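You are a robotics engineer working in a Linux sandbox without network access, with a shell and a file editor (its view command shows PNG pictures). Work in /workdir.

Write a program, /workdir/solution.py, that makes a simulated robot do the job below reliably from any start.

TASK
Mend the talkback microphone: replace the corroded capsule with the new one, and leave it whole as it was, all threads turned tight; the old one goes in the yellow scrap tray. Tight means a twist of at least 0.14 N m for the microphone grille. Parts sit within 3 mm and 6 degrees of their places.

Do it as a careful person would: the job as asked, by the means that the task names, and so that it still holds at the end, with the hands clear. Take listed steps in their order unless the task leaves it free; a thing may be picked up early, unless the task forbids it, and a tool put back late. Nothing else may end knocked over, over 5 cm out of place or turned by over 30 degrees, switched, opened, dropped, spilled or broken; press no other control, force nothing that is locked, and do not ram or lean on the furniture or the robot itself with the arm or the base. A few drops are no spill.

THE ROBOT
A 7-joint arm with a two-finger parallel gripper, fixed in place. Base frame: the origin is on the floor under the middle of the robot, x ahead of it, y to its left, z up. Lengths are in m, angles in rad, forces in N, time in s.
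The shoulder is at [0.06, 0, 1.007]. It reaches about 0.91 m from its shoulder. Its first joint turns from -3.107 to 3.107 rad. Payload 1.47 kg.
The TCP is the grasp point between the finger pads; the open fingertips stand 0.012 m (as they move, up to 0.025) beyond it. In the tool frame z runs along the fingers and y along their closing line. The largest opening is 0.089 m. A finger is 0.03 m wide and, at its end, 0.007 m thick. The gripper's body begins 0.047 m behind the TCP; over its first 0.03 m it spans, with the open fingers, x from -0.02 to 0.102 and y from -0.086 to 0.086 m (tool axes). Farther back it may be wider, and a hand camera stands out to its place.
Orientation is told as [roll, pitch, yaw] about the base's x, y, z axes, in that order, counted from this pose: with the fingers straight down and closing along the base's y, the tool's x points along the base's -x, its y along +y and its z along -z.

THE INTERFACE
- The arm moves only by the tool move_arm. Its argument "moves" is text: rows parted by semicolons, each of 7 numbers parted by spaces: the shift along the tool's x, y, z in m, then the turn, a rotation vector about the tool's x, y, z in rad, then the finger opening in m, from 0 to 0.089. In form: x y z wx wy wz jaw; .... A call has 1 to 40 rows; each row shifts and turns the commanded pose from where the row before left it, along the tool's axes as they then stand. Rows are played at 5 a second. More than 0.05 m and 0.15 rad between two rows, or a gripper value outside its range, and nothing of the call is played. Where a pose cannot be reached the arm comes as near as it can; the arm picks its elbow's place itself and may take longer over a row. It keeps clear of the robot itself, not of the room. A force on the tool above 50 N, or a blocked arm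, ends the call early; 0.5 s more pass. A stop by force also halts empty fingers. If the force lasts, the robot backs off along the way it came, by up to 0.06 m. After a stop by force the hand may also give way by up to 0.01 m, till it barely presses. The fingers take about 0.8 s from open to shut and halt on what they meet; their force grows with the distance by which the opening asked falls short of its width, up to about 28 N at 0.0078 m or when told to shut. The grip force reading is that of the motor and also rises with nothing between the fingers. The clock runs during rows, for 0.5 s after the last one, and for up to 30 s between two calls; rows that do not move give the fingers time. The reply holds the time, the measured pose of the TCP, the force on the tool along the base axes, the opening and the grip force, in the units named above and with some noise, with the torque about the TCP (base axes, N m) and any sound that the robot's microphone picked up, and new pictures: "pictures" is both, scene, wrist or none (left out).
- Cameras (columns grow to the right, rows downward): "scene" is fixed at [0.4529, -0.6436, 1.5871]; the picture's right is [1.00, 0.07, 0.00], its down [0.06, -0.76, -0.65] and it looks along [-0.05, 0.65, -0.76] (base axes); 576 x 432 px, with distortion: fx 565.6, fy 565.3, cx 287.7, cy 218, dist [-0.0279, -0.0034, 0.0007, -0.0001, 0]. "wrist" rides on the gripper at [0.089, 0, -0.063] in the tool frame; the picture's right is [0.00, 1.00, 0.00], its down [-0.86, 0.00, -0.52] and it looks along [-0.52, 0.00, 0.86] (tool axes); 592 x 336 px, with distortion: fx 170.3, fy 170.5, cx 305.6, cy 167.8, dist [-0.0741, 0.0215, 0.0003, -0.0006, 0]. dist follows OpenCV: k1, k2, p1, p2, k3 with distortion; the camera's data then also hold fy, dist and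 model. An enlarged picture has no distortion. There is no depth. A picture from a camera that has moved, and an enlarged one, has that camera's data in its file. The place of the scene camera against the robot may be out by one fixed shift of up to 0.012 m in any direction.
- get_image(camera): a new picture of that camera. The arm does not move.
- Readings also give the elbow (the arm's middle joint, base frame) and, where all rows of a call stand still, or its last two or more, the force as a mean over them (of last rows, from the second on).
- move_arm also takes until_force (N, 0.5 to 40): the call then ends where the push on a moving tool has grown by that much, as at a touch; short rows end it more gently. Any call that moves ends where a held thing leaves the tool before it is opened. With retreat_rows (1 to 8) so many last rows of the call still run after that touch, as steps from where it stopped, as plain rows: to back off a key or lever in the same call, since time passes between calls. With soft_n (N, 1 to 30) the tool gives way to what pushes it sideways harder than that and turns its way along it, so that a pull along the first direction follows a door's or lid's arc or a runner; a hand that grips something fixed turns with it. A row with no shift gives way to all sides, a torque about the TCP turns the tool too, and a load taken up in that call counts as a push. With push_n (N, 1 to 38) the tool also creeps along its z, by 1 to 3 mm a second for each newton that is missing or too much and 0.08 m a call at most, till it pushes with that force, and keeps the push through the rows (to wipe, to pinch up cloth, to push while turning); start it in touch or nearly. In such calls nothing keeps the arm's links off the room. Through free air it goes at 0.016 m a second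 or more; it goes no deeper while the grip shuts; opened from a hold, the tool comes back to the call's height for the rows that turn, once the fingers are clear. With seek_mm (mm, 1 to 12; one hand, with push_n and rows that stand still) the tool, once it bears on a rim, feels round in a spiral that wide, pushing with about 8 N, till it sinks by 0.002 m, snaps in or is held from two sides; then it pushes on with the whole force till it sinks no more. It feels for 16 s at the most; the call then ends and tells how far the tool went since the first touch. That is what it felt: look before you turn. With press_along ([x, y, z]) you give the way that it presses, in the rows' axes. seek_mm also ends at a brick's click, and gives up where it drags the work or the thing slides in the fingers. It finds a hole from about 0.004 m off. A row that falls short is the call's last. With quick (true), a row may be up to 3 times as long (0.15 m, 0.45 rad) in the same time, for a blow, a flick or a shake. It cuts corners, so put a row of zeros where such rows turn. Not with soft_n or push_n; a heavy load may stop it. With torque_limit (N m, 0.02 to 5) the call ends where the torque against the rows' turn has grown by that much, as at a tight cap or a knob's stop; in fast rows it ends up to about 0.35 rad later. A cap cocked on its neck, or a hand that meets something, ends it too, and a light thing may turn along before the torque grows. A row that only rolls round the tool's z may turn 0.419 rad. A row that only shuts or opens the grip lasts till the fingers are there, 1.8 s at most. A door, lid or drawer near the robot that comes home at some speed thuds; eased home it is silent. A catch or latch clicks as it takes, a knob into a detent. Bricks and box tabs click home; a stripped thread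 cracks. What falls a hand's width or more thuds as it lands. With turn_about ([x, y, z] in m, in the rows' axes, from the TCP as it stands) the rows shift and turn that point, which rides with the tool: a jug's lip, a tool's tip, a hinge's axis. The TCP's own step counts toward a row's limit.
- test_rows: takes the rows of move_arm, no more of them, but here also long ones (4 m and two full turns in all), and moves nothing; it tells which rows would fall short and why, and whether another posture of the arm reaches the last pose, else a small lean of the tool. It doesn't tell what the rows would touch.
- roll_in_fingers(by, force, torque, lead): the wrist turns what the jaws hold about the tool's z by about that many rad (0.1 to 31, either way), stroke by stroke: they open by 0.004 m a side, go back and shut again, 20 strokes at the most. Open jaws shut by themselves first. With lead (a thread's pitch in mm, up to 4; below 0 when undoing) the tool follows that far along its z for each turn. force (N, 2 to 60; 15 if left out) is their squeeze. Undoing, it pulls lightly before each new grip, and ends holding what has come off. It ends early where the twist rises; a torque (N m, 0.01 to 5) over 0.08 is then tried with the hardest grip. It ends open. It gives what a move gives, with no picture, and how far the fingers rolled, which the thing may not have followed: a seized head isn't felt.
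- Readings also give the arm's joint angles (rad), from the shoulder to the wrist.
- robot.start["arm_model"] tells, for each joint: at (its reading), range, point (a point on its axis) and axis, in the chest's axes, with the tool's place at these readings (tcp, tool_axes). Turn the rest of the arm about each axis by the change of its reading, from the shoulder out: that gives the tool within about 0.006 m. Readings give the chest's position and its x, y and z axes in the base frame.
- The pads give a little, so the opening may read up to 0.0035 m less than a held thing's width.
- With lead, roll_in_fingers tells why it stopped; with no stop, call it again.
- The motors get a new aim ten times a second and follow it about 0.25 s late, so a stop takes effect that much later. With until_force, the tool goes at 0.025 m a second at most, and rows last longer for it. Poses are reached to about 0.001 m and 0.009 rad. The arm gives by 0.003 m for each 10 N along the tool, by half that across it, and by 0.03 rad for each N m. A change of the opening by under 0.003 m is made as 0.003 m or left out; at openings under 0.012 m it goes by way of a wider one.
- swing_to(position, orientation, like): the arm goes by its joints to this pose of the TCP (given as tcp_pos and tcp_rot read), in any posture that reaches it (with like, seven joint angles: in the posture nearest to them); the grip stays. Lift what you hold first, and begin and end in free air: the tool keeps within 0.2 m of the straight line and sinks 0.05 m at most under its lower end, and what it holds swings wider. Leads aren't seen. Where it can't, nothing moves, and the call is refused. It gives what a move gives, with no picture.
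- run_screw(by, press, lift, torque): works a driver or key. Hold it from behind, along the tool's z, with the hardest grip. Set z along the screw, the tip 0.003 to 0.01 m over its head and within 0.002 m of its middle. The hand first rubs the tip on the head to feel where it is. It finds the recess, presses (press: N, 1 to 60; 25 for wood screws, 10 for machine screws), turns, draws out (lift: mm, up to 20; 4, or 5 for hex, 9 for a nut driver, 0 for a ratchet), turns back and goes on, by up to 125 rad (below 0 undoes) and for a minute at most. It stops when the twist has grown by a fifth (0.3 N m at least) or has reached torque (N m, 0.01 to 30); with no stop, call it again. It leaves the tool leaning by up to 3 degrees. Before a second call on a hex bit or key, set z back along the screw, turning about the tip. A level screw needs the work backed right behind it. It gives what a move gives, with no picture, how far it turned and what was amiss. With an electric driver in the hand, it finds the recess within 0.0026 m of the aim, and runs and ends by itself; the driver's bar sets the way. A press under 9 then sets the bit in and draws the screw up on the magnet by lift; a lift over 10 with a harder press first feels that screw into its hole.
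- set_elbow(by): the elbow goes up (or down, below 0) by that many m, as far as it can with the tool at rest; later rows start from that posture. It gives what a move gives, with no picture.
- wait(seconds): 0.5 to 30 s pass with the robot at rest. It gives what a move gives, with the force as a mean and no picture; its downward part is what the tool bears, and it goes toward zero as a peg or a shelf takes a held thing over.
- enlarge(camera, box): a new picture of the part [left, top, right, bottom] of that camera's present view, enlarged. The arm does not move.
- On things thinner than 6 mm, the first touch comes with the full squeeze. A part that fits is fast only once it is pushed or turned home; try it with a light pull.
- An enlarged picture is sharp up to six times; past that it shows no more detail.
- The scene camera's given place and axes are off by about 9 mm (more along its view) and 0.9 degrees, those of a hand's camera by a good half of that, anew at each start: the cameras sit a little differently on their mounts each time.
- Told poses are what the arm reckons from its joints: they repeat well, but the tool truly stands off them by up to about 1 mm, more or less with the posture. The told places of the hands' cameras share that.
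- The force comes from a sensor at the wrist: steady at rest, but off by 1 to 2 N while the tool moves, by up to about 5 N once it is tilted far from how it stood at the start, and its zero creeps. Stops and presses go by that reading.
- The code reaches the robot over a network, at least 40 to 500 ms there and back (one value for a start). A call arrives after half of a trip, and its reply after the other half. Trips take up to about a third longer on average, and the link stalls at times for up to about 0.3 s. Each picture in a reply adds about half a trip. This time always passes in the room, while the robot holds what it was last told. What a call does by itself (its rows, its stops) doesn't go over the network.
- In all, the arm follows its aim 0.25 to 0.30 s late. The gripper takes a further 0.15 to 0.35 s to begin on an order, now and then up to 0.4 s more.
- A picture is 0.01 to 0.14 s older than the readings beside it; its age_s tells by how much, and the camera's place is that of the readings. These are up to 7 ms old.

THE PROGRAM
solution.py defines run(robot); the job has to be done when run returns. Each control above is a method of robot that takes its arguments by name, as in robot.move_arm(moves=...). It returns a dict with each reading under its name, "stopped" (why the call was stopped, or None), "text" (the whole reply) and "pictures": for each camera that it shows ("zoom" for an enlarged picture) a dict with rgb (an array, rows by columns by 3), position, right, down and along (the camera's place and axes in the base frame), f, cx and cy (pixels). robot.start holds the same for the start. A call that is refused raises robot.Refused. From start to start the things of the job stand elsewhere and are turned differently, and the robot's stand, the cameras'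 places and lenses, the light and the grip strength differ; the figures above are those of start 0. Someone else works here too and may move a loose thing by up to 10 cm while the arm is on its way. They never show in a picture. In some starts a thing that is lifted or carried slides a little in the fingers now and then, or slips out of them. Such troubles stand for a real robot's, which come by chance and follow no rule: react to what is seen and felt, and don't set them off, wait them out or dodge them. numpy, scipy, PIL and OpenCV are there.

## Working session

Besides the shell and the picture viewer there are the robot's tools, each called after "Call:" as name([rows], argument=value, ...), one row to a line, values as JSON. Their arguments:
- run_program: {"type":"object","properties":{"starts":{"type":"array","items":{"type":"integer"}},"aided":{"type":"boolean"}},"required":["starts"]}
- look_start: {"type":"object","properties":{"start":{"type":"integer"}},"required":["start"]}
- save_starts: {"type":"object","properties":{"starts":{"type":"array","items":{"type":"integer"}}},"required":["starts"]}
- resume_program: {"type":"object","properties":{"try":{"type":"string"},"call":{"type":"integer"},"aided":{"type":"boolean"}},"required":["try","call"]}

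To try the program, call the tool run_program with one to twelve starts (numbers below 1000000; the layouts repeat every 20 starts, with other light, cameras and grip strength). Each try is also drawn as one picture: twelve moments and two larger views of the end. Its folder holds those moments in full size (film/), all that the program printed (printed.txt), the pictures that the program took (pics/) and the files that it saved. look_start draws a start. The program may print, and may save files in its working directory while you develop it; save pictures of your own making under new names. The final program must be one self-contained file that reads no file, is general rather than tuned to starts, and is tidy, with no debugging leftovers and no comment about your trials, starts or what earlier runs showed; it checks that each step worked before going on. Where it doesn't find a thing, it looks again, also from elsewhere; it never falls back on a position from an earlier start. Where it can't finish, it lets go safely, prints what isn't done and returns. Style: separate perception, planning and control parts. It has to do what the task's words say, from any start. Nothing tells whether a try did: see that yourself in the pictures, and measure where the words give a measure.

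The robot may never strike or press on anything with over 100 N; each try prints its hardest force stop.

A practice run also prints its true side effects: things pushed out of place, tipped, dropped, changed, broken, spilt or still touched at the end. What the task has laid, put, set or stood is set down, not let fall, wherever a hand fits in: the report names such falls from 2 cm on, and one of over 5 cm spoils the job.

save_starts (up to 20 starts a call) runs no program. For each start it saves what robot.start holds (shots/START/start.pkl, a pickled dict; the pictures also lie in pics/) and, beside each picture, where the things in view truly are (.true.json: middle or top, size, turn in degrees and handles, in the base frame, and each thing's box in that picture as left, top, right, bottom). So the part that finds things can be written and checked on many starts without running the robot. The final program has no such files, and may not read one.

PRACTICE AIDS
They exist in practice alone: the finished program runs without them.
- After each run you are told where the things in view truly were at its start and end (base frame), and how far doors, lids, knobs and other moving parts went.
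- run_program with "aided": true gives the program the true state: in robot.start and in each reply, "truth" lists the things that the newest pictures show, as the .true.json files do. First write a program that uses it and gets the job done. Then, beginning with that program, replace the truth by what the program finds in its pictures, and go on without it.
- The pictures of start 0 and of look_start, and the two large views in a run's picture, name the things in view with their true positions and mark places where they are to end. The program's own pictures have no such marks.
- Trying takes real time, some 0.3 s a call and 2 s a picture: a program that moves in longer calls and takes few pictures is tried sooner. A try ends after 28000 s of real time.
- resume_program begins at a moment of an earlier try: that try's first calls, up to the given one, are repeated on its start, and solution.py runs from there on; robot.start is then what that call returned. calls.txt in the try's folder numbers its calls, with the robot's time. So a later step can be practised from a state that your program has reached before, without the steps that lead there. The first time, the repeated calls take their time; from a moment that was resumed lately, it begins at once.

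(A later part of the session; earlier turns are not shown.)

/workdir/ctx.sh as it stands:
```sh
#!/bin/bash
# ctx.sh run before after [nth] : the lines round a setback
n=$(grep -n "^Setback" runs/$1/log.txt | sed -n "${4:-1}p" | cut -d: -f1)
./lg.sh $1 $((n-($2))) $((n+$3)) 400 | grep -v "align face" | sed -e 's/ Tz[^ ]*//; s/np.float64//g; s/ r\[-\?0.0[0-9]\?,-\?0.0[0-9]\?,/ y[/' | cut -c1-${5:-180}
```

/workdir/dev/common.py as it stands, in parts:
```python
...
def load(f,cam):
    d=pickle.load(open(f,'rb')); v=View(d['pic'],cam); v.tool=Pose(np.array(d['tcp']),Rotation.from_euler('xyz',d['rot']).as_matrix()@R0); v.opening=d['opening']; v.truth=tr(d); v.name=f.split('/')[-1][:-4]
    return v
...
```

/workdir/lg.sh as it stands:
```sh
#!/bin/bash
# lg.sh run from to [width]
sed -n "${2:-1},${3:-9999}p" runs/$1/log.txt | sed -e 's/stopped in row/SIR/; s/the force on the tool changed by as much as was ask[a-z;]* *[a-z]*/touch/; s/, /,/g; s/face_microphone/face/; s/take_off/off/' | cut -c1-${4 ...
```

Call:
run_program(starts=[262,264,267,268,269,270,271,272,273,274], aided=true)

```text
start 262: the program ran to its end; ended at 579 s after 289 calls; force stops 0; side effects: none; picture: runs/032_start262/film.png
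truly, at the start (base frame, m): talkback microphone middle [0.508, -0.321, 0.916], turned -139.0 degrees; new capsule middle [0.453, -0.406, 0.865], turned -48.0 degrees; microphone grille middle [0.508, -0.321, 0.996], turned -139.0 degrees; yellow scrap tray top [0.651, -0.169, 0.854], turned -135.0 degrees
truly, at the end (base frame, m): talkback microphone middle [0.507, -0.321, 0.916], turned -140.0 degrees; microphone grille middle [0.507, -0.321, 0.996], turned -60.0 degrees; corroded capsule middle [0.653, -0.169, 0.869], turned -155.0 degrees; yellow scrap tray top [0.651, -0.17, 0.854], turned -135.0 degrees; pickup bobbin middle [0.622, -0.452, 0.858], turned 35.0 degrees; vacuum tube middle [0.729, -0.345, 0.884], turned -135.0 degrees; pickup bobbin middle [0.552, -0.523, 0.858], turned 49.0 degrees; yellow scrap tray middle [0.651, -0.17, 0.862], turned -135.0 degrees; pickup winder reset button middle [0.695, -0.532, 0.924], slid to -0.0 (shut 0.0, open 0.003); vacuum tube middle [0.762, -0.313, 0.884], turned -135.0 degrees; pickup winder start button middle [0.667, -0.56, 0.924], slid to -0.0 (shut 0.0, open 0.003); tube tester test button middle [0.799, -0.438, 0.934], slid to -0.0 (shut 0.0, open 0.003); pickup winder turns knob middle [0.64, -0.611, 0.929], turned to 0.0 degrees (shut 0.0, open 270.0); vacuum tube middle [0.794, -0.28, 0.884], turned -135.0 degrees; copper wire spool middle [0.478, -0.597, 0.87], turned -45.0 degrees; tube holder block middle [0.778, -0.297, 0.86], turned -45.0 degrees
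truly, parts that move: pickup winder reset button slides from 0 (shut) to 3 (open) mm: -0 at the start, -0 to -0 on the way, -0 at the end; pickup winder start button slides from 0 (shut) to 3 (open) mm: -0 at the start, -0 to -0 on the way, -0 at the end; tube tester test button slides from 0 (shut) to 3 (open) mm: -0 at the start, -0 to -0 on the way, -0 at the end; pickup winder turns knob turns from 0 (shut) to 270 (open) degrees: 0 at the start, 0 to 0 on the way, 0 at the end; pickup winder speed knob turns from 0 (shut) to 270 (open) degrees: 0 at the start, 0 to 0 on the way, 0 at the end; pickup winder power switch turns from 0 (shut) to 50 (open) degrees: -0 at the start, -0 to -0 on the way, -0 at the end; soldering station heat knob turns from 0 (shut) to 270 (open) degrees: 0 at the start, 0 to 0 on the way, 0 at the end; soldering station power switch turns from 0 (shut) to 50 (open) degrees: -0 at the start, -0 to -0 on the way, -0 at the end
Setback: the liner is no longer in the fingers.
The grille is tight at 0.22 N m.
The microphone is mended.
 calls 289 pics 51 t 579.4 cpu 28

start 264: the program ran to its end; ended at 643 s after 320 calls; force stops 0; side effects: none; picture: runs/032_start264/film.png
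truly, at the start (base frame, m): talkback microphone middle [0.555, -0.341, 0.916], turned -139.0 degrees; new capsule middle [0.383, -0.482, 0.865], turned 45.0 degrees; microphone grille middle [0.555, -0.341, 0.996], turned -139.0 degrees; yellow scrap tray top [0.615, -0.205, 0.854], turned -135.0 degrees
truly, at the end (base frame, m): talkback microphone middle [0.555, -0.341, 0.916], turned -139.0 degrees; foam liner middle [0.554, -0.341, 0.994], turned -50.0 degrees; microphone grille middle [0.396, -0.37, 0.879], turned 54.0 degrees; corroded capsule middle [0.611, -0.196, 0.869], turned -163.0 degrees; yellow scrap tray top [0.616, -0.205, 0.854], turned -135.0 degrees; pickup bobbin middle [0.587, -0.488, 0.858], turned 35.0 degrees; pickup bobbin middle [0.516, -0.558, 0.858], turned 49.0 degrees; copper wire spool middle [0.442, -0.633, 0.87], turned -45.0 degrees; vacuum tube middle [0.694, -0.381, 0.884], turned -135.0 degrees; yellow scrap tray middle [0.616, -0.205, 0.862], turned -135.0 degrees; pickup winder start button middle [0.632, -0.596, 0.924], slid to -0.0 (shut 0.0, open 0.003); pickup winder reset button middle [0.66, -0.568, 0.924], slid to -0.0 (shut 0.0, open 0.003); pickup winder turns knob middle [0.605, -0.647, 0.929], turned to 0.0 degrees (shut 0.0, open 270.0); vacuum tube middle [0.726, -0.348, 0.884], turned -135.0 degrees; pickup winder speed knob middle [0.562, -0.689, 0.929], turned to 0.0 degrees (shut 0.0, open 270.0); tube tester test button middle [0.764, -0.473, 0.934], slid to -0.0 (shut 0.0, open 0.003)
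truly, parts that move: tube tester test button slides from 0 (shut) to 3 (open) mm: -0 at the start, -0 to -0 on the way, -0 at the end; pickup winder reset button slides from 0 (shut) to 3 (open) mm: -0 at the start, -0 to -0 on the way, -0 at the end; pickup winder start button slides from 0 (shut) to 3 (open) mm: -0 at the start, -0 to -0 on the way, -0 at the end; tube tester heater knob turns from 0 (shut) to 270 (open) degrees: 0 at the start, 0 to 0 on the way, 0 at the end; pickup winder turns knob turns from 0 (shut) to 270 (open) degrees: 0 at the start, 0 to 0 on the way, 0 at the end; pickup winder speed knob turns from 0 (shut) to 270 (open) degrees: 0 at the start, 0 to 0 on the way, 0 at the end; pickup winder power switch turns from 0 (shut) to 50 (open) degrees: -0 at the start, -0 to -0 on the way, -0 at the end
Setback: the grille is no longer in the fingers.
Setback: the grille is not where it was.
Setback: the grille is not where it was.
Setback: the grille is not where it was.
Setback: the grille is not where it was.
Setback: the grille is not where it was.
Not done: screw the grille on; turn the grille tight.
 calls 320 pics 63 t 642.8 cpu 25

start 267: the program ran to its end; ended at 215 s after 135 calls; force stops 0; side effects: none; picture: runs/032_start267/film.png
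truly, at the start (base frame, m): talkback microphone middle [0.551, -0.23, 0.916], turned -122.0 degrees; new capsule middle [0.513, -0.387, 0.865], turned 68.0 degrees; microphone grille middle [0.551, -0.23, 0.996], turned -122.0 degrees; yellow scrap tray top [0.686, -0.134, 0.854], turned -135.0 degrees; yellow scrap tray middle [0.686, -0.134, 0.862], turned -135.0 degrees
truly, at the end (base frame, m): talkback microphone middle [0.551, -0.23, 0.916], turned -122.0 degrees; foam liner middle [0.427, -0.428, 0.869], turned -130.0 degrees; new capsule middle [0.513, -0.387, 0.865], turned 68.0 degrees; microphone grille middle [0.175, -0.724, 0.877], turned -44.0 degrees; corroded capsule middle [0.551, -0.23, 0.99], turned -122.0 degrees; yellow scrap tray top [0.686, -0.134, 0.854], turned -135.0 degrees; copper wire spool middle [0.513, -0.562, 0.87], turned -45.0 degrees; pickup bobbin middle [0.587, -0.488, 0.858], turned 49.0 degrees; pickup winder power switch middle [0.592, -0.651, 0.934], turned to -0.0 degrees (shut 0.0, open 50.0); pickup bobbin middle [0.658, -0.417, 0.858], turned 35.0 degrees; pickup winder speed knob middle [0.633, -0.618, 0.929], turned to 0.0 degrees (shut 0.0, open 270.0); pickup winder turns knob middle [0.676, -0.576, 0.929], turned to 0.0 degrees (shut 0.0, open 270.0); cross screwdriver middle [0.446, -0.657, 0.865], turned -35.0 degrees; pickup winder start button middle [0.702, -0.525, 0.924], slid to -0.0 (shut 0.0, open 0.003); pickup winder reset button middle [0.731, -0.497, 0.924], slid to -0.0 (shut 0.0, open 0.003); pliers middle [0.388, -0.717, 0.858], turned -41.0 degrees
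truly, parts that move: pickup winder reset button slides from 0 (shut) to 3 (open) mm: -0 at the start, -0 to -0 on the way, -0 at the end; tube tester test button slides from 0 (shut) to 3 (open) mm: -0 at the start, -0 to -0 on the way, -0 at the end; pickup winder start button slides from 0 (shut) to 3 (open) mm: -0 at the start, -0 to -0 on the way, -0 at the end; pickup winder turns knob turns from 0 (shut) to 270 (open) degrees: 0 at the start, 0 to 0 on the way, 0 at the end; pickup winder faceplate turns from 0 (shut) to 360 (open) degrees: 0 at the start, 0 to 0 on the way, 0 at the end; pickup winder power switch turns from 0 (shut) to 50 (open) degrees: -0 at the start, -0 to -0 on the way, -0 at the end; pickup winder speed knob turns from 0 (shut) to 270 (open) degrees: 0 at the start, 0 to 0 on the way, 0 at the end
Setback: the grille is no longer in the fingers.
Setback: the arm fell short.
Setback: the arm fell short.
Setback: the arm fell short.
Setback: the arm fell short.
Setback: the arm fell short.
Setback: the arm fell short.
Setback: the arm fell short.
Setback: the arm fell short.
Setback: the arm fell short.
Not done: lift off the liner; pull the corroded capsule; put the corroded capsule in the scrap tray; set the new capsule on its peg; press the new capsule home; put the liner back; screw the grille on; turn the grille tight; get the hand clear.
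 calls 135 pics 16 t 215.1 cpu 9

start 268: the program ran to its end; ended at 765 s after 362 calls; force stops 0; side effects: none; picture: runs/032_start268/film.png
truly, at the start (base frame, m): talkback microphone middle [0.56, -0.326, 0.916], turned -179.0 degrees; new capsule middle [0.445, -0.4, 0.865], turned 142.0 degrees; microphone grille middle [0.56, -0.326, 0.996], turned -179.0 degrees; yellow scrap tray top [0.686, -0.205, 0.854], turned -135.0 degrees
truly, at the end (base frame, m): talkback microphone middle [0.56, -0.326, 0.916], turned -179.0 degrees; microphone grille middle [0.56, -0.326, 0.996], turned -171.0 degrees; corroded capsule middle [0.702, -0.209, 0.869], turned -180.0 degrees; yellow scrap tray top [0.687, -0.205, 0.854], turned -135.0 degrees; vacuum tube middle [0.765, -0.381, 0.884], turned -135.0 degrees; yellow scrap tray middle [0.687, -0.205, 0.862], turned -135.0 degrees; pickup bobbin middle [0.658, -0.488, 0.858], turned 35.0 degrees; vacuum tube middle [0.797, -0.348, 0.884], turned -135.0 degrees; pickup bobbin middle [0.587, -0.558, 0.858], turned 49.0 degrees; pickup winder reset button middle [0.731, -0.568, 0.924], slid to -0.0 (shut 0.0, open 0.003); vacuum tube middle [0.83, -0.316, 0.884], turned -135.0 degrees; tube tester test button middle [0.835, -0.473, 0.934], slid to -0.0 (shut 0.0, open 0.003); pickup winder start button middle [0.702, -0.596, 0.924], slid to -0.0 (shut 0.0, open 0.003); tube holder block middle [0.813, -0.332, 0.86], turned -45.0 degrees; vacuum tube middle [0.862, -0.283, 0.884], turned -135.0 degrees; pickup winder turns knob middle [0.676, -0.647, 0.929], turned to 0.0 degrees (shut 0.0, open 270.0)
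truly, parts that move: pickup winder reset button slides from 0 (shut) to 3 (open) mm: -0 at the start, -0 to -0 on the way, -0 at the end; pickup winder start button slides from 0 (shut) to 3 (open) mm: -0 at the start, -0 to -0 on the way, -0 at the end; tube tester test button slides from 0 (shut) to 3 (open) mm: -0 at the start, -0 to -0 on the way, -0 at the end; pickup winder turns knob turns from 0 (shut) to 270 (open) degrees: 0 at the start, 0 to 0 on the way, 0 at the end; pickup winder speed knob turns from 0 (shut) to 270 (open) degrees: 0 at the start, 0 to 0 on the way, 0 at the end; soldering station heat knob turns from 0 (shut) to 270 (open) degrees: 0 at the start, 0 to 0 on the way, 0 at the end; tube tester heater knob turns from 0 (shut) to 270 (open) degrees: 0 at the start, 0 to 0 on the way, 0 at the end; tube tester power switch turns from 0 (shut) to 50 (open) degrees: -0 at the start, -0 to -0 on the way, -0 at the end
Setback: the new capsule is no longer in the fingers.
Setback: the new capsule is not where it was.
The grille is tight at 0.21 N m.
The microphone is mended.
 calls 362 pics 74 t 765.0 cpu 54

start 269: the program ran to its end; ended at 672 s after 309 calls; force stops 0; side effects: mic foam on the floor; picture: runs/032_start269/film.png
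truly, at the start (base frame, m): talkback microphone middle [0.615, -0.195, 0.916], turned -140.0 degrees; new capsule middle [0.58, -0.297, 0.865], turned 59.0 degrees; microphone grille middle [0.615, -0.195, 0.996], turned -140.0 degrees; yellow scrap tray top [0.686, -0.063, 0.854], turned -135.0 degrees
truly, at the end (base frame, m): talkback microphone middle [0.615, -0.195, 0.916], turned -140.0 degrees; new capsule middle [0.615, -0.195, 0.99], turned 156.0 degrees; microphone grille middle [0.485, -0.24, 0.878], turned 49.0 degrees; corroded capsule middle [0.686, -0.062, 0.869], turned 11.0 degrees; yellow scrap tray top [0.686, -0.063, 0.854], turned -135.0 degrees; pickup bobbin middle [0.587, -0.417, 0.858], turned 49.0 degrees; pickup winder start button middle [0.702, -0.454, 0.924], slid to -0.0 (shut 0.0, open 0.003); pickup bobbin middle [0.658, -0.346, 0.858], turned 35.0 degrees; pickup winder reset button middle [0.731, -0.426, 0.924], slid to -0.0 (shut 0.0, open 0.003); pickup winder turns knob middle [0.675, -0.505, 0.929], turned to 0.0 degrees (shut 0.0, open 270.0); copper wire spool middle [0.513, -0.491, 0.87], turned -45.0 degrees; pickup winder speed knob middle [0.633, -0.548, 0.929], turned to 0.0 degrees (shut 0.0, open 270.0); pickup winder power switch middle [0.592, -0.581, 0.934], turned to -0.0 degrees (shut 0.0, open 50.0); vacuum tube middle [0.764, -0.239, 0.884], turned -135.0 degrees; tube tester test button middle [0.835, -0.332, 0.934], slid to -0.0 (shut 0.0, open 0.003); pickup winder middle [0.714, -0.544, 0.899], turned -135.0 degrees
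truly, parts that move: tube tester test button slides from 0 (shut) to 3 (open) mm: -0 at the start, -0 to -0 on the way, -0 at the end; pickup winder reset button slides from 0 (shut) to 3 (open) mm: -0 at the start, -0 to -0 on the way, -0 at the end; pickup winder start button slides from 0 (shut) to 3 (open) mm: -0 at the start, -0 to -0 on the way, -0 at the end; tube tester heater knob turns from 0 (shut) to 270 (open) degrees: 0 at the start, 0 to 0 on the way, 0 at the end; pickup winder turns knob turns from 0 (shut) to 270 (open) degrees: 0 at the start, 0 to 0 on the way, 0 at the end; pickup winder speed knob turns from 0 (shut) to 270 (open) degrees: 0 at the start, 0 to 0 on the way, 0 at the end; pickup winder power switch turns from 0 (shut) to 50 (open) degrees: -0 at the start, -0 to -0 on the way, -0 at the end
Setback: the liner is no longer in the fingers.
Setback: the arm fell short.
Setback: the arm fell short.
Setback: the arm fell short.
Setback: the arm fell short.
Setback: the arm fell short.
Setback: the arm fell short.
Setback: the arm fell short.
Setback: the arm fell short.
Setback: the arm fell short.
Not done: put the liner back; screw the grille on; turn the grille tight; get the hand clear.
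 calls 309 pics 50 t 671.8 cpu 37

start 270: the program ran to its end; ended at 585 s after 330 calls; force stops 0; side effects: none; picture: runs/032_start270/film.png
truly, at the start (base frame, m): talkback microphone middle [0.532, -0.352, 0.916], turned -124.0 degrees; new capsule middle [0.496, -0.179, 0.865], turned 16.0 degrees; microphone grille middle [0.532, -0.352, 0.996], turned -124.0 degrees; yellow scrap tray top [0.651, -0.169, 0.854], turned -135.0 degrees
truly, at the end (base frame, m): talkback microphone middle [0.532, -0.352, 0.916], turned -124.0 degrees; foam liner middle [0.532, -0.351, 0.994], turned -34.0 degrees; microphone grille middle [0.584, -0.421, 0.877], turned -91.0 degrees; corroded capsule middle [0.646, -0.161, 0.869], turned -138.0 degrees; yellow scrap tray top [0.65, -0.169, 0.854], turned -135.0 degrees; pickup winder reset button middle [0.695, -0.532, 0.924], slid to -0.0 (shut 0.0, open 0.003); pickup winder start button middle [0.667, -0.56, 0.924], slid to -0.0 (shut 0.0, open 0.003); pickup bobbin middle [0.634, -0.46, 0.858], turned 48.0 degrees; pickup winder turns knob middle [0.64, -0.611, 0.929], turned to 0.0 degrees (shut 0.0, open 270.0); pickup bobbin middle [0.552, -0.523, 0.858], turned 49.0 degrees; tube tester test button middle [0.799, -0.438, 0.934], slid to -0.0 (shut 0.0, open 0.003); vacuum tube middle [0.729, -0.345, 0.884], turned -135.0 degrees; pickup winder speed knob middle [0.598, -0.654, 0.929], turned to 0.0 degrees (shut 0.0, open 270.0); vacuum tube middle [0.762, -0.313, 0.884], turned -135.0 degrees; copper wire spool middle [0.478, -0.597, 0.87], turned -45.0 degrees; pickup winder power switch middle [0.557, -0.687, 0.934], turned to -0.0 degrees (shut 0.0, open 50.0)
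truly, parts that move: pickup winder reset button slides from 0 (shut) to 3 (open) mm: -0 at the start, -0 to -0 on the way, -0 at the end; pickup winder start button slides from 0 (shut) to 3 (open) mm: -0 at the start, -0 to -0 on the way, -0 at the end; tube tester test button slides from 0 (shut) to 3 (open) mm: -0 at the start, -0 to -0 on the way, -0 at the end; pickup winder turns knob turns from 0 (shut) to 270 (open) degrees: 0 at the start, 0 to 0 on the way, 0 at the end; pickup winder speed knob turns from 0 (shut) to 270 (open) degrees: 0 at the start, 0 to 0 on the way, 0 at the end; pickup winder power switch turns from 0 (shut) to 50 (open) degrees: -0 at the start, -0 to -0 on the way, -0 at the end; tube tester heater knob turns from 0 (shut) to 270 (open) degrees: 0 at the start, 0 to 0 on the way, 0 at the end
Setback: the grille is no longer in the fingers.
Setback: the grille is not where it was.
Setback: the hand touched something near the grille.
Setback: the hand touched something near the grille.
Setback: the hand touched something near the grille.
Setback: the hand touched something near the grille.
Not done: screw the grille on; turn the grille tight.
 calls 330 pics 63 t 585.2 cpu 23

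start 271: the program ran to its end; ended at 566 s after 300 calls; force stops 0; side effects: none; picture: runs/032_start271/film.png
truly, at the start (base frame, m): talkback microphone middle [0.484, -0.211, 0.916], turned -114.0 degrees; new capsule middle [0.321, -0.413, 0.865], turned -28.0 degrees; microphone grille middle [0.484, -0.211, 0.996], turned -114.0 degrees; yellow scrap tray top [0.615, -0.134, 0.854], turned -135.0 degrees; copper wire spool middle [0.442, -0.562, 0.87], turned -45.0 degrees; pickup bobbin middle [0.516, -0.488, 0.858], turned 49.0 degrees
truly, at the end (base frame, m): talkback microphone middle [0.484, -0.211, 0.916], turned -114.0 degrees; microphone grille middle [0.484, -0.211, 0.996], turned -98.0 degrees; corroded capsule middle [0.614, -0.134, 0.869], turned -135.0 degrees; yellow scrap tray top [0.616, -0.134, 0.854], turned -135.0 degrees; yellow scrap tray middle [0.616, -0.134, 0.862], turned -135.0 degrees; vacuum tube middle [0.694, -0.31, 0.884], turned -135.0 degrees; vacuum tube middle [0.726, -0.278, 0.884], turned -135.0 degrees; pickup bobbin middle [0.587, -0.417, 0.858], turned 35.0 degrees; vacuum tube middle [0.759, -0.245, 0.884], turned -135.0 degrees; tube holder block middle [0.743, -0.261, 0.86], turned -45.0 degrees; pickup bobbin middle [0.516, -0.488, 0.858], turned 49.0 degrees; tube tester test button middle [0.764, -0.403, 0.934], slid to -0.0 (shut 0.0, open 0.003); vacuum tube middle [0.791, -0.213, 0.884], turned -135.0 degrees; pickup winder reset button middle [0.66, -0.497, 0.924], slid to -0.0 (shut 0.0, open 0.003); pickup winder start button middle [0.632, -0.525, 0.924], slid to -0.0 (shut 0.0, open 0.003); tube tester heater knob middle [0.849, -0.325, 0.939], turned to 0.0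 degrees (shut 0.0, open 270.0)
truly, parts that move: pickup winder reset button slides from 0 (shut) to 3 (open) mm: -0 at the start, -0 to -0 on the way, -0 at the end; tube tester test button slides from 0 (shut) to 3 (open) mm: -0 at the start, -0 to -0 on the way, -0 at the end; pickup winder start button slides from 0 (shut) to 3 (open) mm: -0 at the start, -0 to -0 on the way, -0 at the end; tube tester heater knob turns from 0 (shut) to 270 (open) degrees: 0 at the start, 0 to 0 on the way, 0 at the end; pickup winder turns knob turns from 0 (shut) to 270 (open) degrees: 0 at the start, 0 to 0 on the way, 0 at the end; pickup winder speed knob turns from 0 (shut) to 270 (open) degrees: 0 at the start, 0 to 0 on the way, 0 at the end; tube tester power switch turns from 0 (shut) to 50 (open) degrees: -0 at the start, -0 to -0 on the way, -0 at the end; soldering station heat knob turns from 0 (shut) to 270 (open) degrees: 0 at the start, 0 to 0 on the way, 0 at the end
Setback: the new capsule is no longer in the fingers.
The grille is tight at 0.21 N m.
The microphone is mended.
 calls 300 pics 48 t 566.3 cpu 18

start 272: the program ran to its end; ended at 828 s after 407 calls; force stops 0; side effects: none; picture: runs/032_start272/film.png
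truly, at the start (base frame, m): talkback microphone middle [0.301, -0.38, 0.916], turned -130.0 degrees; new capsule middle [0.299, -0.186, 0.865], turned -25.0 degrees; microphone grille middle [0.301, -0.38, 0.996], turned -130.0 degrees; yellow scrap tray top [0.401, -0.231, 0.854], turned -154.0 degrees
truly, at the end (base frame, m): talkback microphone middle [0.301, -0.38, 0.916], turned -130.0 degrees; microphone grille middle [0.301, -0.38, 0.996], turned -43.0 degrees; corroded capsule middle [0.403, -0.23, 0.869], turned -123.0 degrees; yellow scrap tray top [0.402, -0.231, 0.854], turned -154.0 degrees; copper wire spool middle [0.336, -0.527, 0.87], turned -45.0 degrees; pickup bobbin middle [0.41, -0.452, 0.858], turned 49.0 degrees; pickup winder start button middle [0.526, -0.49, 0.924], slid to -0.0 (shut 0.0, open 0.003); pickup winder turns knob middle [0.499, -0.541, 0.929], turned to 0.0 degrees (shut 0.0, open 270.0); pickup winder speed knob middle [0.456, -0.583, 0.929], turned to 0.0 degrees (shut 0.0, open 270.0); pickup bobbin middle [0.481, -0.382, 0.858], turned 35.0 degrees; yellow scrap tray middle [0.402, -0.231, 0.862], turned -154.0 degrees; pickup winder reset button middle [0.554, -0.462, 0.924], slid to -0.0 (shut 0.0, open 0.003); cross screwdriver middle [0.269, -0.622, 0.865], turned -35.0 degrees; vacuum tube middle [0.588, -0.275, 0.884], turned -135.0 degrees; pickup winder middle [0.538, -0.58, 0.899], turned -135.0 degrees; tube tester test button middle [0.658, -0.367, 0.934], slid to -0.0 (shut 0.0, open 0.003)
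truly, parts that move: pickup winder turns knob turns from 0 (shut) to 270 (open) degrees: 0 at the start, 0 to 0 on the way, 0 at the end; pickup winder speed knob turns from 0 (shut) to 270 (open) degrees: 0 at the start, 0 to 0 on the way, 0 at the end; pickup winder start button slides from 0 (shut) to 3 (open) mm: -0 at the start, -0 to -0 on the way, -0 at the end; pickup winder reset button slides from 0 (shut) to 3 (open) mm: -0 at the start, -0 to -0 on the way, -0 at the end; pickup winder faceplate turns from 0 (shut) to 360 (open) degrees: 0 at the start, 0 to 0 on the way, 0 at the end; pickup winder power switch turns from 0 (shut) to 50 (open) degrees: -0 at the start, -0 to -0 on the way, -0 at the end; soldering station heat knob turns from 0 (shut) to 270 (open) degrees: 0 at the start, 0 to 0 on the way, 0 at the end; soldering station power switch turns from 0 (shut) to 50 (open) degrees: -0 at the start, -0 to -0 on the way, -0 at the end
Setback: the corroded capsule could not be set down in the tray.
Setback: the grille is no longer in the fingers.
Setback: the grille is not where it was.
Setback: the grille is not where it was.
The grille is tight at 0.25 N m.
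The microphone is mended.
 calls 407 pics 78 t 827.8 cpu 27

start 273: the program ran to its end; ended at 476 s after 234 calls; force stops 0; side effects: mic scrap was pushed out of place; mic worn is still touched; mic worn does not stay where it was left; picture: runs/032_start273/film.png
truly, at the start (base frame, m): talkback microphone middle [0.485, -0.332, 0.916], turned 153.0 degrees; new capsule middle [0.417, -0.538, 0.865], turned 78.0 degrees; microphone grille middle [0.485, -0.332, 0.996], turned 153.0 degrees; yellow scrap tray top [0.615, -0.205, 0.854], turned -135.0 degrees
truly, at the end (base frame, m): talkback microphone middle [0.485, -0.332, 0.916], turned 153.0 degrees; foam liner middle [0.28, -0.422, 0.869], turned 148.0 degrees; new capsule middle [0.417, -0.538, 0.865], turned 78.0 degrees; microphone grille middle [0.386, -0.428, 0.878], turned 94.0 degrees; corroded capsule middle [0.106, -0.601, 1.056], turned 132.0 degrees; yellow scrap tray top [0.669, -0.156, 0.854], turned -117.0 degrees; pliers middle [0.318, -0.788, 0.858], turned -41.0 degrees; cross screwdriver middle [0.375, -0.728, 0.865], turned -35.0 degrees; copper wire spool middle [0.442, -0.633, 0.87], turned -45.0 degrees; circuit board middle [0.156, -0.919, 0.861], turned -135.0 degrees; soldering station power switch middle [0.407, -0.86, 0.909], turned to -0.0 degrees (shut 0.0, open 50.0); soldering iron stand middle [0.326, -0.912, 0.872], turned 135.0 degrees
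truly, parts that move: pickup winder reset button slides from 0 (shut) to 3 (open) mm: -0 at the start, -0 to -0 on the way, -0 at the end; tube tester test button slides from 0 (shut) to 3 (open) mm: -0 at the start, -0 to -0 on the way, -0 at the end; pickup winder start button slides from 0 (shut) to 3 (open) mm: -0 at the start, -0 to -0 on the way, -0 at the end; pickup winder turns knob turns from 0 (shut) to 270 (open) degrees: 0 at the start, 0 to 0 on the way, 0 at the end; pickup winder speed knob turns from 0 (shut) to 270 (open) degrees: 0 at the start, 0 to 0 on the way, 0 at the end; pickup winder power switch turns from 0 (shut) to 50 (open) degrees: -0 at the start, -0 to -0 on the way, -0 at the end; tube tester heater knob turns from 0 (shut) to 270 (open) degrees: 0 at the start, 0 to 0 on the way, 0 at the end; tube tester power switch turns from 0 (shut) to 50 (open) degrees: -0 at the start, -0 to -0 on the way, -0 at the end
Setback: the corroded capsule is no longer in the fingers.
Setback: the corroded capsule could not be set down in the tray.
Setback: there is no free place for the corroded capsule.
Setback: the arm fell short.
Setback: there is no free place for the corroded capsule.
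Setback: there is no free place for the corroded capsule.
Setback: there is no free place for the corroded capsule.
Setback: there is no free place for the corroded capsule.
Setback: there is no way to get at the corroded capsule or its place.
Setback: there is no way to get at the corroded capsule or its place.
Not done: put the corroded capsule in the scrap tray; set the new capsule on its peg; press the new capsule home; put the liner back; screw the grille on; turn the grille tight; get the hand clear.
 calls 234 pics 70 t 475.9 cpu 27

start 274: the program ran to its end; ended at 616 s after 327 calls; force stops 0; side effects: none; picture: runs/032_start274/film.png
truly, at the start (base frame, m): talkback microphone middle [0.585, -0.204, 0.916], turned -121.0 degrees; new capsule middle [0.435, -0.314, 0.865], turned -100.0 degrees; microphone grille middle [0.585, -0.204, 0.996], turned -121.0 degrees; yellow scrap tray top [0.721, -0.099, 0.854], turned -135.0 degrees
truly, at the end (base frame, m): talkback microphone middle [0.586, -0.204, 0.916], turned -121.0 degrees; microphone grille middle [0.586, -0.204, 0.996], turned 3.0 degrees; corroded capsule middle [0.722, -0.098, 0.869], turned -143.0 degrees; yellow scrap tray top [0.722, -0.099, 0.854], turned -135.0 degrees; yellow scrap tray middle [0.722, -0.099, 0.862], turned -135.0 degrees; vacuum tube middle [0.8, -0.275, 0.884], turned -135.0 degrees; pickup bobbin middle [0.693, -0.382, 0.858], turned 35.0 degrees; vacuum tube middle [0.832, -0.242, 0.884], turned -135.0 degrees; pickup bobbin middle [0.622, -0.452, 0.858], turned 49.0 degrees; vacuum tube middle [0.865, -0.21, 0.884], turned -135.0 degrees; pickup winder reset button middle [0.766, -0.461, 0.924], slid to -0.0 (shut 0.0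, open 0.003); tube holder block middle [0.849, -0.226, 0.86], turned -45.0 degrees; tube tester test button middle [0.87, -0.367, 0.934], slid to -0.0 (shut 0.0, open 0.003); pickup winder start button middle [0.738, -0.49, 0.924], slid to -0.0 (shut 0.0, open 0.003); vacuum tube middle [0.897, -0.177, 0.884], turned -135.0 degrees; pickup winder turns knob middle [0.711, -0.541, 0.929], turned to 0.0 degrees (shut 0.0, open 270.0)
truly, parts that move: pickup winder reset button slides from 0 (shut) to 3 (open) mm: -0 at the start, -0 to -0 on the way, -0 at the end; pickup winder start button slides from 0 (shut) to 3 (open) mm: -0 at the start, -0 to -0 on the way, -0 at the end; tube tester test button slides from 0 (shut) to 3 (open) mm: -0 at the start, -0 to -0 on the way, -0 at the end; pickup winder turns knob turns from 0 (shut) to 270 (open) degrees: 0 at the start, 0 to 0 on the way, 0 at the end; pickup winder speed knob turns from 0 (shut) to 270 (open) degrees: 0 at the start, 0 to 0 on the way, 0 at the end; pickup winder power switch turns from 0 (shut) to 50 (open) degrees: -0 at the start, -0 to -0 on the way, -0 at the end; tube tester heater knob turns from 0 (shut) to 270 (open) degrees: 0 at the start, 0 to 0 on the way, 0 at the end
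Setback: the liner is no longer in the fingers.
Setback: the arm was stopped (stopped in row 3: the held thing left the tool; the commanded pose is now the measured one).
Setback: the liner is no longer in the fingers.
Setback: the grille is not where it was.
The grille is tight at 0.24 N m.
The microphone is mended.
 calls 327 pics 57 t 615.8 cpu 26
```

```bash
cd /workdir; ./ctx.sh 032_start267 9 8 2 260; echo; ./ctx.sh 032_start269 8 4 2 260
```

```text
#75 t151 strip.off.seize.lower p[0.5516,-0.2301,1.0005] y[2.71] F[0.3,0.2,0.1] o0.0563 g0.0 j-0.44  
#76 t152 off.seize.close_on.set_jaw p[0.5516,-0.2301,1.0005] y[2.7] F[0.3,0.2,0.1] o0.0367 g4.7 j-0.44  
#77 t155 strip.off.seize.close_on p[0.5516,-0.2301,1.0005] y[2.7] F[0.2,0.3,0.1] o0.0367 g5.1 j-0.44  
#78 t156 off.hold.rise.follow p[0.5511,-0.2296,1.0706] y[2.71] F[0.2,0.0,0.1] o0.0367 g4.8 j-0.39   |foam [0.551,-0.229,1.064] y-122 t0
    plan ('liner',array([ 0.4273,-0.4287, 0.8761]),array([ 2.58,-0.  ]),'gap 0.041')
#79 t159 strip.park.travel.follow p[0.4405,-0.4098,1.0707] y[2.6] F[0.2,0.2,-0.1] o0.0367 g4.8 j-0.74 ['out of reach,approached as far as the arm can: row 10 (row 10: joint ']  |foam [0.44,-0.41,1.064] y-129 t1
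#80 t160 strip.park.travel.follow p[0.4388,-0.4105,1.0707] y[2.6] F[0.3,0.5,0.2] o0.0367 g5.7 j-0.75 ['out of reach,approached as far as the arm can: row 1 (row 1: joint 1 ']  |foam [0.438,-0.41,1.064] y-129 t1
#81 t160 strip.park.travel.follow p[0.4384,-0.4117,1.0706] y[2.6] F[0.3,0.1,-0.3] o0.0367 g5.4 j-0.75 ['out of reach,approached as far as the arm can: row 1 (row 1: joint 1 ']  |foam [0.438,-0.411,1.064] y-129 t1
Setback: the arm fell short.
    plan ('liner',array([ 0.4273,-0.4287, 0.8761]),array([ 2.58,-0.  ]),'gap 0.041')
#82 t161 clear_hand.park.travel.follow p[0.4383,-0.4117,1.0706] y[2.6] F[0.1,0.2,-0.1] o0.0367 g5.2 j-0.75 ['out of reach,approached as far as the arm can: row 1 (row 1: joint 1 '] 
#83 t162 clear_hand.park.travel.follow p[0.4375,-0.413,1.0706] y[2.6] F[0.3,-0.1,-0.2] o0.0367 g5.1 j-0.75 ['out of reach,approached as far as the arm can: row 1 (row 1: joint 1 ']  |foam [0.437,-0.413,1.064] y-129 t1
#84 t163 clear_hand.park.travel.follow p[0.4374,-0.4131,1.0706] y[2.6] F[0.1,0.2,0.0] o0.0367 g5.3 j-0.75 ['out of reach,approached as far as the arm can: row 1 (row 1: joint 1 '] 
Setback: the arm fell short.
    plan ('liner',array([ 0.4273,-0.4287, 0.8761]),array([ 2.58,-0.  ]),'gap 0.041')
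#85 t164 clear_hand.park.travel.follow p[0.4365,-0.4141,1.0707] y[2.6] F[0.1,0.0,0.0] o0.0367 g5.4 j-0.75 ['out of reach,approached as far as the arm can: row 1 (row 1: joint 1 ']  |foam [0.436,-0.414,1.064] y-129 t1
#86 t165 clear_hand.park.travel.follow p[0.4359,-0.4144,1.0703] y[2.6] F[0.2,0.0,-0.1] o0.0367 g4.8 j-0.75 ['out of reach,approached as far as the arm can: row 1 (row 1: joint 1 ']  |foam [0.435,-0.414,1.064] y-129 t1

#210 visit.inspect.look_at.close_up [273,90,337,158] 
    recognise inspect liner 0.01 [ 0.6374 -0.2195  0.868 ] lean 1.57 yaw 0.00
#211 t485 pick.find.travel.follow p[0.6151,-0.195,1.0686] y[-1.88] F[0.0,-0.3,-0.2] o0.0612 g0.1 j-1.89  
#212 pick.find.look.wide  
    guesses ('liner',[(0.83,[0.539,-0.476],(1.6)),(0.73,[0.521,-0.47],(1.6)),(0.52,[0.064,-0.415],(1.6)),(0.49,[0.525,-0.46],(1.6)),(0.49,[0.474,-0.008],(1.6)),(0.42,[0.772,-0.211],(1.6))])
#213 t493 find.visit.travel.follow p[0.552,-0.3419,1.0688] y[-2.88] F[0.2,0.3,0.0] o0.0612 g0.1 j-1.29 ['out of reach,approached as far as the arm can: row 9 (row 9: joint 1 '] 
#214 t494 find.visit.travel.follow p[0.5515,-0.3434,1.0691] y[-2.89] F[0.2,0.2,-0.1] o0.0612 g0.1 j-1.29 ['out of reach,approached as far as the arm can: row 1 (row 1: joint 1 '] 
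#215 t495 find.visit.travel.follow p[0.5511,-0.345,1.069] y[-2.9] F[0.4,0.1,-0.1] o0.0612 g0.1 j-1.28 ['out of reach,approached as far as the arm can: row 1 (row 1: joint 1 '] 
Setback: the arm fell short.
#216 t497 clear_hand.set_jaw p[0.551,-0.3451,1.069] y[-2.9] F[0.3,0.2,-0.1] o0.0733 g0.1 j-1.28  
#217 t499 mount.feel_crown.set_jaw p[0.551,-0.3451,1.069] y[-2.9] F[0.3,0.2,-0.1] o0.0601 g0.0 j-1.28  
#218 t502 face.hover.travel.follow p[0.6151,-0.1945,1.0702] y[-2.21] F[0.2,0.0,0.0] o0.0601 g0.1 j-1.70  
#219 mount.feel_crown.face.close_up [271,117,343,202] 
```

```bash
cd /workdir; ./ctx.sh 032_start272 42 30 1 190 | grep -v -E "is_gripping|close_up"
```

```text
#93 t199 remove_capsule.off.seize.lower p[0.3008,-0.3803,1.0016] y[2.13] F[0.1,0.4,0.6] o0.0446 g0.1 j0.04  
#94 t201 off.seize.close_on.set_jaw p[0.3007,-0.3802,1.0018] y[2.13] F[-0.4,0.1,0.8] o0.0248 g28.0 j0.04  
#95 t203 remove_capsule.off.unplug.nudge p[0.3007,-0.3802,1.0019] y[2.13] F[0.3,-0.8,-4.0] o0.0248 g27.8 j0.04  
#96 t204 remove_capsule.off.unplug.nudge p[0.3007,-0.3802,1.0019] y[2.13] F[0.5,-0.8,-10.0] o0.0248 g27.9 j0.04  
#97 t206 remove_capsule.off.unplug.nudge p[0.3005,-0.3805,1.0081] y[2.13] F[-0.3,0.5,-0.1] o0.0248 g27.7 j0.04 ['heard: pop']  |old [0.301,-0.38,0.996] y-130 t0
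#98 t207 remove_capsule.off.unplug.nudge p[0.3005,-0.3804,1.0078] y[2.13] F[-0.2,0.5,0.5] o0.0248 g27.9 j0.04  
#99 t209 off.hold.rise.follow p[0.3006,-0.3799,1.0688] y[2.13] F[0.0,0.6,-0.4] o0.0248 g28.2 j0.04   |old [0.3,-0.38,1.057] y-130 t0
#100 t211 find.visit.travel.follow p[0.3973,-0.2295,1.0688] y[2.55] F[0.0,0.2,0.0] o0.0248 g27.7 j0.04   |old [0.397,-0.229,1.057] y-106 t1
    recognise inspect scrap tray 0.93 [ 0.4019 -0.229   0.8614] lean 0.00 yaw 0.00
    plan ('corroded capsule',array([ 0.397 ,-0.223 , 0.8817]),array([2.25,0.7 ]),'gap 0.010')
#102 t214 remove_capsule.discard.travel.follow p[0.3962,-0.2232,1.069] r[-0.0,0.7,2.25] F[0.4,0.7,-1.6] o0.0248 g28.0 j0.67   |old [0.401,-0.229,1.06] y-127 t40
#103 t218 remove_capsule.discard.travel.follow p[0.3976,-0.2237,0.9416] r[-0.0,0.7,2.25] F[0.1,0.4,-1.6] o0.0248 g28.3 j0.93   |old [0.402,-0.229,0.933] y-127 t40
    recognise inspect scrap tray 0.22 [ 0.4131 -0.248   0.8614] lean 0.00 yaw 0.00
#105 t220 visit.travel.rise.follow p[0.3975,-0.2221,1.0696] r[0.0,0.7,2.25] F[0.0,0.5,-1.8] o0.0248 g28.5 j0.67   |old [0.402,-0.228,1.06] y-127 t40
#106 t223 find.visit.travel.follow p[0.402,-0.2287,1.0697] y[2.56] F[-0.1,0.4,-0.2] o0.0248 g27.9 j0.05   |old [0.402,-0.228,1.058] y-106 t1
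    recognise inspect scrap tray 0.93 [ 0.4019 -0.229   0.8614] lean 0.00 yaw 0.00
    plan ('corroded capsule',array([ 0.397 ,-0.223 , 0.8817]),array([2.25,0.7 ]),'gap 0.010')
#108 t225 remove_capsule.discard.travel.follow p[0.3967,-0.2232,1.0678] r[0.0,0.7,2.26] F[0.2,0.3,-1.4] o0.0248 g28.3 j0.67   |old [0.401,-0.229,1.059] y-127 t40
#109 t229 remove_capsule.discard.travel.follow p[0.3981,-0.2228,0.9408] r[-0.01,0.7,2.25] F[0.1,0.4,-1.4] o0.0248 g28.1 j0.94   |old [0.403,-0.229,0.932] y-127 t40
    recognise inspect scrap tray 0.22 [ 0.4131 -0.248   0.8614] lean 0.00 yaw 0.00
#111 t231 visit.travel.rise.follow p[0.3983,-0.2226,1.0696] r[-0.01,0.7,2.25] F[0.3,1.0,-1.4] o0.0248 g28.1 j0.68   |old [0.403,-0.228,1.06] y-127 t40
#112 t234 find.visit.travel.follow p[0.4017,-0.2291,1.0691] y[2.55] F[0.0,0.3,0.4] o0.0248 g27.7 j0.07   |old [0.402,-0.229,1.057] y-106 t0
    recognise inspect scrap tray 0.93 [ 0.4019 -0.229   0.8614] lean 0.00 yaw 0.00
    plan ('corroded capsule',array([ 0.397 ,-0.223 , 0.8817]),array([2.25,0.7 ]),'gap 0.010')
#114 t236 remove_capsule.discard.travel.follow p[0.3968,-0.2228,1.0683] r[0.01,0.7,2.25] F[0.1,0.8,-1.8] o0.0248 g28.4 j0.69   |old [0.401,-0.229,1.059] y-127 t40
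#115 t240 remove_capsule.discard.travel.follow p[0.397,-0.2226,0.9416] r[-0.0,0.7,2.25] F[0.2,0.8,-1.5] o0.0248 g27.5 j0.96   |old [0.402,-0.228,0.932] y-127 t40
    recognise inspect scrap tray 0.26 [ 0.415  -0.2506  0.8614] lean 0.00 yaw 0.00
#117 t242 visit.travel.rise.follow p[0.3971,-0.2223,1.0699] r[-0.0,0.7,2.25] F[0.1,0.4,-1.3] o0.0248 g27.9 j0.70   |old [0.402,-0.228,1.061] y-127 t40
#118 t245 find.visit.travel.follow p[0.4022,-0.2289,1.0685] y[2.56] F[0.1,0.5,-0.1] o0.0248 g28.5 j0.07   |old [0.402,-0.229,1.057] y-106 t1
    recognise inspect scrap tray 0.93 [ 0.4019 -0.229   0.8614] lean 0.00 yaw 0.00
    plan ('corroded capsule',array([ 0.397 ,-0.223 , 0.8817]),array([2.25,0.7 ]),'gap 0.010')
#120 t248 remove_capsule.discard.travel.follow p[0.3966,-0.2229,1.0689] r[0.01,0.71,2.26] F[0.3,0.3,-1.5] o0.0248 g28.3 j0.70   |old [0.402,-0.229,1.06] y-127 t40
#121 t251 remove_capsule.discard.travel.follow p[0.3973,-0.2222,0.9414] r[-0.01,0.7,2.24] F[0.6,0.6,-1.6] o0.0248 g28.4 j0.99   |old [0.402,-0.228,0.932] y-127 t40
    recognise inspect scrap tray 0.25 [ 0.415  -0.2506  0.8614] lean 0.00 yaw 0.00
Setback: the corroded capsule could not be set down in the tray.
    plan ('corroded capsule',array([ 0.2457,-0.2545, 0.8765]),array([1.,0.]),'gap 0.042')
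#123 t254 park.travel.rise.follow p[0.3971,-0.2219,1.0692] r[-0.01,0.7,2.24] F[0.3,0.3,-1.7] o0.0248 g27.3 j0.70   |old [0.402,-0.228,1.06] y-127 t40
#124 t258 clear_hand.park.travel.follow p[0.2463,-0.2543,1.069] y[1.0] F[0.1,0.3,0.6] o0.0248 g27.8 j1.28   |old [0.246,-0.254,1.057] y165 t0
#125 clear_hand.park.look.wide  
    sweep take_stock scrap tray n1 0.96 [ 0.3993 -0.2319  0.8489]
    sweep take_stock liner n1 0.97 [ 0.1766 -0.3187  0.849 ]
    sweep take_stock new capsule n1 0.77 [ 0.2983 -0.1867  0.8489]
    is_bare park True
#126 t262 clear_hand.park.follow p[0.2456,-0.255,0.9178] y[1.01] F[0.2,-0.2,0.1] o0.0248 g27.8 j1.26   |old [0.246,-0.255,0.906] y166 t0
#127 t265 clear_hand.park.set_down.lower p[0.2458,-0.2548,0.877] y[1.0] F[-0.4,0.9,1.4] o0.0248 g27.8 j1.27 ['SIR 12: touch']  |old [0.246,-0.255,0.865] y165 t0
#128 t266 clear_hand.park.set_down.lower p[0.2459,-0.255,0.877] y[1.0] F[0.1,0.5,0.6] o0.0248 g28.3 j1.27 ['SIR 2: touch'] 
#129 t268 clear_hand.park.set_down.set_jaw p[0.2459,-0.255,0.877] y[1.0] F[0.0,0.6,0.6] o0.0356 g0.1 j1.27  
#130 t271 park.set_down.rise.follow p[0.2459,-0.2536,1.0691] y[1.0] F[0.2,0.9,0.3] o0.0356 g0.0 j1.27  
#131 t272 remove_capsule.is_on.feel_crown.set_jaw p[0.2459,-0.2537,1.0691] y[1.0] F[0.1,0.9,0.4] o0.0597 g0.2 j1.27  
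#132 t274 face.hover.travel.follow p[0.3005,-0.3801,1.0692] y[0.86] F[0.0,0.9,0.6] o0.0597 g0.1 j1.29  
#134 t277 feel_crown.g.touch_top.set_jaw p[0.3006,-0.3801,1.069] y[0.86] F[0.2,0.5,0.5] o0.0000 g21.7 j1.29  
#135 t282 feel_crown.g.touch_top.lower p[0.3006,-0.38,1.006] y[0.86] F[0.2,0.9,1.2] o0.0000 g22.0 j1.29 ['SIR 19: touch'] 
#136 t283 feel_crown.g.touch_top.lower p[0.3007,-0.3801,1.006] y[0.86] F[0.0,0.6,0.4] o0.0000 g21.9 j1.29 ['SIR 2: touch'] 
    touch_top 0.9815 over bench 0.1326
#137 t284 is_on.feel_crown.rise.follow p[0.3004,-0.3797,1.0696] y[0.86] F[0.6,0.1,0.5] o0.0000 g22.2 j1.29  
Done: pull the corroded capsule.
#138 t288 find.visit.travel.follow p[0.4017,-0.2286,1.068] y[2.56] F[0.4,0.3,0.7] o0.0000 g22.3 j0.02  
    recognise inspect scrap tray 0.93 [ 0.4019 -0.229   0.8614] lean 0.00 yaw 0.00
```

```bash
cd /workdir; ls runs/032_start267 | grep -v pkl; grep -m2 -o "out of reach.*" runs/032_start267/calls.txt | cut -c1-400; sed -n '78,80p' runs/032_start267/calls.txt | cut -c1-300; python3 - <<'EOF'
import pickle,glob
f=glob.glob('/workdir/shots/*/start.pkl')[0]
d=pickle.load(open(f,'rb'))
print(d.keys()); 
import pprint; pprint.pprint(d['arm_model'],width=200,compact=True); print(d['joint angles'],d['elbow'])
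EOF
sed -n '/INJECT/,$p' runs/032_start273/log.txt | grep -E "INJECT|Setback|Done|recognise|refine|plan|lower|is_bare|old \[.*tray|thud" | sed -e 's/ F\[.*\] Tz[^ ]*//; s/np.float64//g; s/stopped in row.*ask[a-z;]*/touch/; s/, /,/g' | cut -c1-210 | head -48
```

```text
calls.txt
film
film.png
log.txt
pics
printed.txt
solution.py
78 156.2 s move_arm
79 158.8 s move_arm
80 159.7 s move_arm
dict_keys(['stopped', 'text', 'time_s', 'tcp_pos', 'tcp_rot', 'wrist_force', 'wrist_torque', 'opening', 'grasp_force', 'joint angles', 'elbow', 'chest position', 'chest axes', 'pictures', 'arm_model'])
{'at': [-1.72561, -0.87808, 0.74142, 1.63328, 0.65991, 2.12703, 2.33124],
 'axis': [[0.0, 0.0, 1.0], [0.988, -0.1542, 0.0], [0.1186, 0.7603, 0.6386], [0.7952, 0.3124, -0.5197], [0.5861, -0.6158, 0.5266], [0.7236, 0.6902, 0.0019], [0.0002, 0.0026, -1.0]],
 'point': [[0.06, 0.0, 0.0], [0.06, 0.0, 0.0], [0.0948, 0.2228, 0.1871], [0.126, 0.1929, 0.2169], [0.3387, 0.038, 0.4494], [0.3387, 0.038, 0.4494], [0.3912, -0.0167, 0.3523]],
 'range': [[-3.05433, 3.05433], [-2.02458, 2.05949], [-3.05433, 3.05433], [-0.05236, 3.15905], [-3.05433, 3.05433], [-1.65806, 3.10669], [-3.05433, 3.05433]],
 'slides': [False, False, False, False, False, False, False],
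 'tcp': [0.3913, -0.0163, 0.2025],
 'tool_axes': [[-1.0, -0.0014, -0.0002], [-0.0014, 1.0, 0.0026], [0.0002, 0.0026, -1.0]]}
[-1.726, -0.878, 0.742, 1.634, 0.66, 2.128, 2.332] [0.1259, 0.193, 1.2239]
INJECT old discard travel 1 8
#102 t212 find.visit.travel.follow p[0.6144,-0.2106,1.0687] r[0.0,0.0,2.48] o0.0119 g0.1 j-0.09 ['heard: thud']  |old [0.592,-0.286,0.863] y-26 t90 |tray [0.669,-0.156,0.854] y-117 t0
    recognise inspect scrap tray 0.11 [ 0.6421 -0.2014  0.8618] lean 0.00 yaw 0.00
    recognise inspect scrap tray 0.92 [ 0.6688 -0.1572  0.8618] lean 0.00 yaw 0.00
    plan ('corroded capsule',array([ 0.6687,-0.1572, 0.8809]),array([2.59,0.  ]),'gap 0.007')
    recognise inspect scrap tray 0.83 [ 0.672  -0.1591  0.8618] lean 0.00 yaw 0.00
Setback: the corroded capsule is no longer in the fingers.
#122 t252 feel_crown.g.touch_top.lower p[0.4847,-0.3344,1.0063] r[-0.0,-0.0,2.48] o0.0000 g22.7 j-0.44 ['touch'] 
#123 t253 feel_crown.g.touch_top.lower p[0.4848,-0.3345,1.0063] r[-0.0,-0.0,2.48] o0.0000 g22.8 j-0.44 ['touch'] 
Done: pull the corroded capsule.
    recognise inspect scrap tray 0.90 [ 0.6698 -0.1566  0.8618] lean 0.00 yaw 0.00
    recognise inspect corroded capsule 0.07 [ 0.6151 -0.1522  0.8687] lean 0.00 yaw 0.00
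    recognise inspect corroded capsule 0.04 [ 0.6348 -0.1515  0.8653] lean 1.57 yaw -0.53
    recognise inspect corroded capsule 0.80 [ 0.5925 -0.2872  0.8613] lean 1.57 yaw 1.12
    recognise inspect corroded capsule 0.84 [ 0.5924 -0.2869  0.8613] lean 1.57 yaw 1.10
    plan ('corroded capsule',array([ 0.5924,-0.2869, 0.8769]),array([-2.04, 0.  ]),'gap 0.030')
    refine pick 0.95 [ 0.5923 -0.2875  0.8613]
#142 t293 scrap.pick.reach_round.lower p[0.5922,-0.288,0.8765] r[0.0,0.0,-2.04] o0.0365 g0.0 j-2.05  
    recognise inspect scrap tray 0.89 [ 0.6698 -0.1566  0.8618] lean 0.00 yaw 0.00
    plan ('corroded capsule',array([ 0.6612,-0.1514, 0.8839]),array([2.59,0.7 ]),'gap 0.010')
    recognise inspect scrap tray 0.30 [ 0.6868 -0.1413  0.8618] lean 0.00 yaw 0.00
    recognise inspect scrap tray 0.89 [ 0.6698 -0.1566  0.8618] lean 0.00 yaw 0.00
    plan ('corroded capsule',array([ 0.6612,-0.1514, 0.8839]),array([2.59,0.7 ]),'gap 0.010')
    recognise inspect scrap tray 0.30 [ 0.693  -0.1486  0.8618] lean 0.00 yaw 0.00
    recognise inspect scrap tray 0.89 [ 0.6698 -0.1566  0.8618] lean 0.00 yaw 0.00
    plan ('corroded capsule',array([ 0.6612,-0.1514, 0.8839]),array([2.59,0.7 ]),'gap 0.010')
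    recognise inspect scrap tray 0.31 [ 0.6867 -0.1412  0.8618] lean 0.00 yaw 0.00
    recognise inspect scrap tray 0.89 [ 0.6698 -0.1566  0.8618] lean 0.00 yaw 0.00
    plan ('corroded capsule',array([ 0.6612,-0.1514, 0.8839]),array([2.59,0.7 ]),'gap 0.010')
    recognise inspect scrap tray 0.30 [ 0.6896 -0.1539  0.8618] lean 0.00 yaw 0.00
Setback: the corroded capsule could not be set down in the tray.
    plan ('corroded capsule',array([ 0.5181,-0.1983, 0.8768]),array([2.73,1.  ]),'gap 0.047')
    is_bare park False
    plan ('corroded capsule',array([ 0.3465,-0.3237, 0.8768]),array([2.3,1. ]),'gap 0.049')
    is_bare park False
    plan ('corroded capsule',array([ 0.3081,-0.5235, 0.8768]),array([-2.75, 1.  ]),'gap 0.049')
    is_bare park False
    plan ('corroded capsule',array([ 0.4534,-0.1977, 0.8768]),array([2.68,1.  ]),'gap 0.045')
    is_bare park False
    plan ('corroded capsule',array([ 0.2326,-0.5528, 0.8768]),array([2.18,1.  ]),'gap 0.033')
    is_bare park False
    plan ('corroded capsule',array([ 0.5521,-0.1243, 0.8768]),array([-3.08, 1.  ]),'gap 0.038')
    is_bare park False
Setback: there is no free place for the corroded capsule.
    plan ('corroded capsule',array([ 0.2046,-0.4903, 0.8768]),array([-2.01, 1.  ]),'gap 0.047')
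Setback: the arm fell short.
    plan ('corroded capsule',array([ 0.2046,-0.4903, 0.8768]),array([-2.01, 1.  ]),'gap 0.047')
    is_bare park False
```

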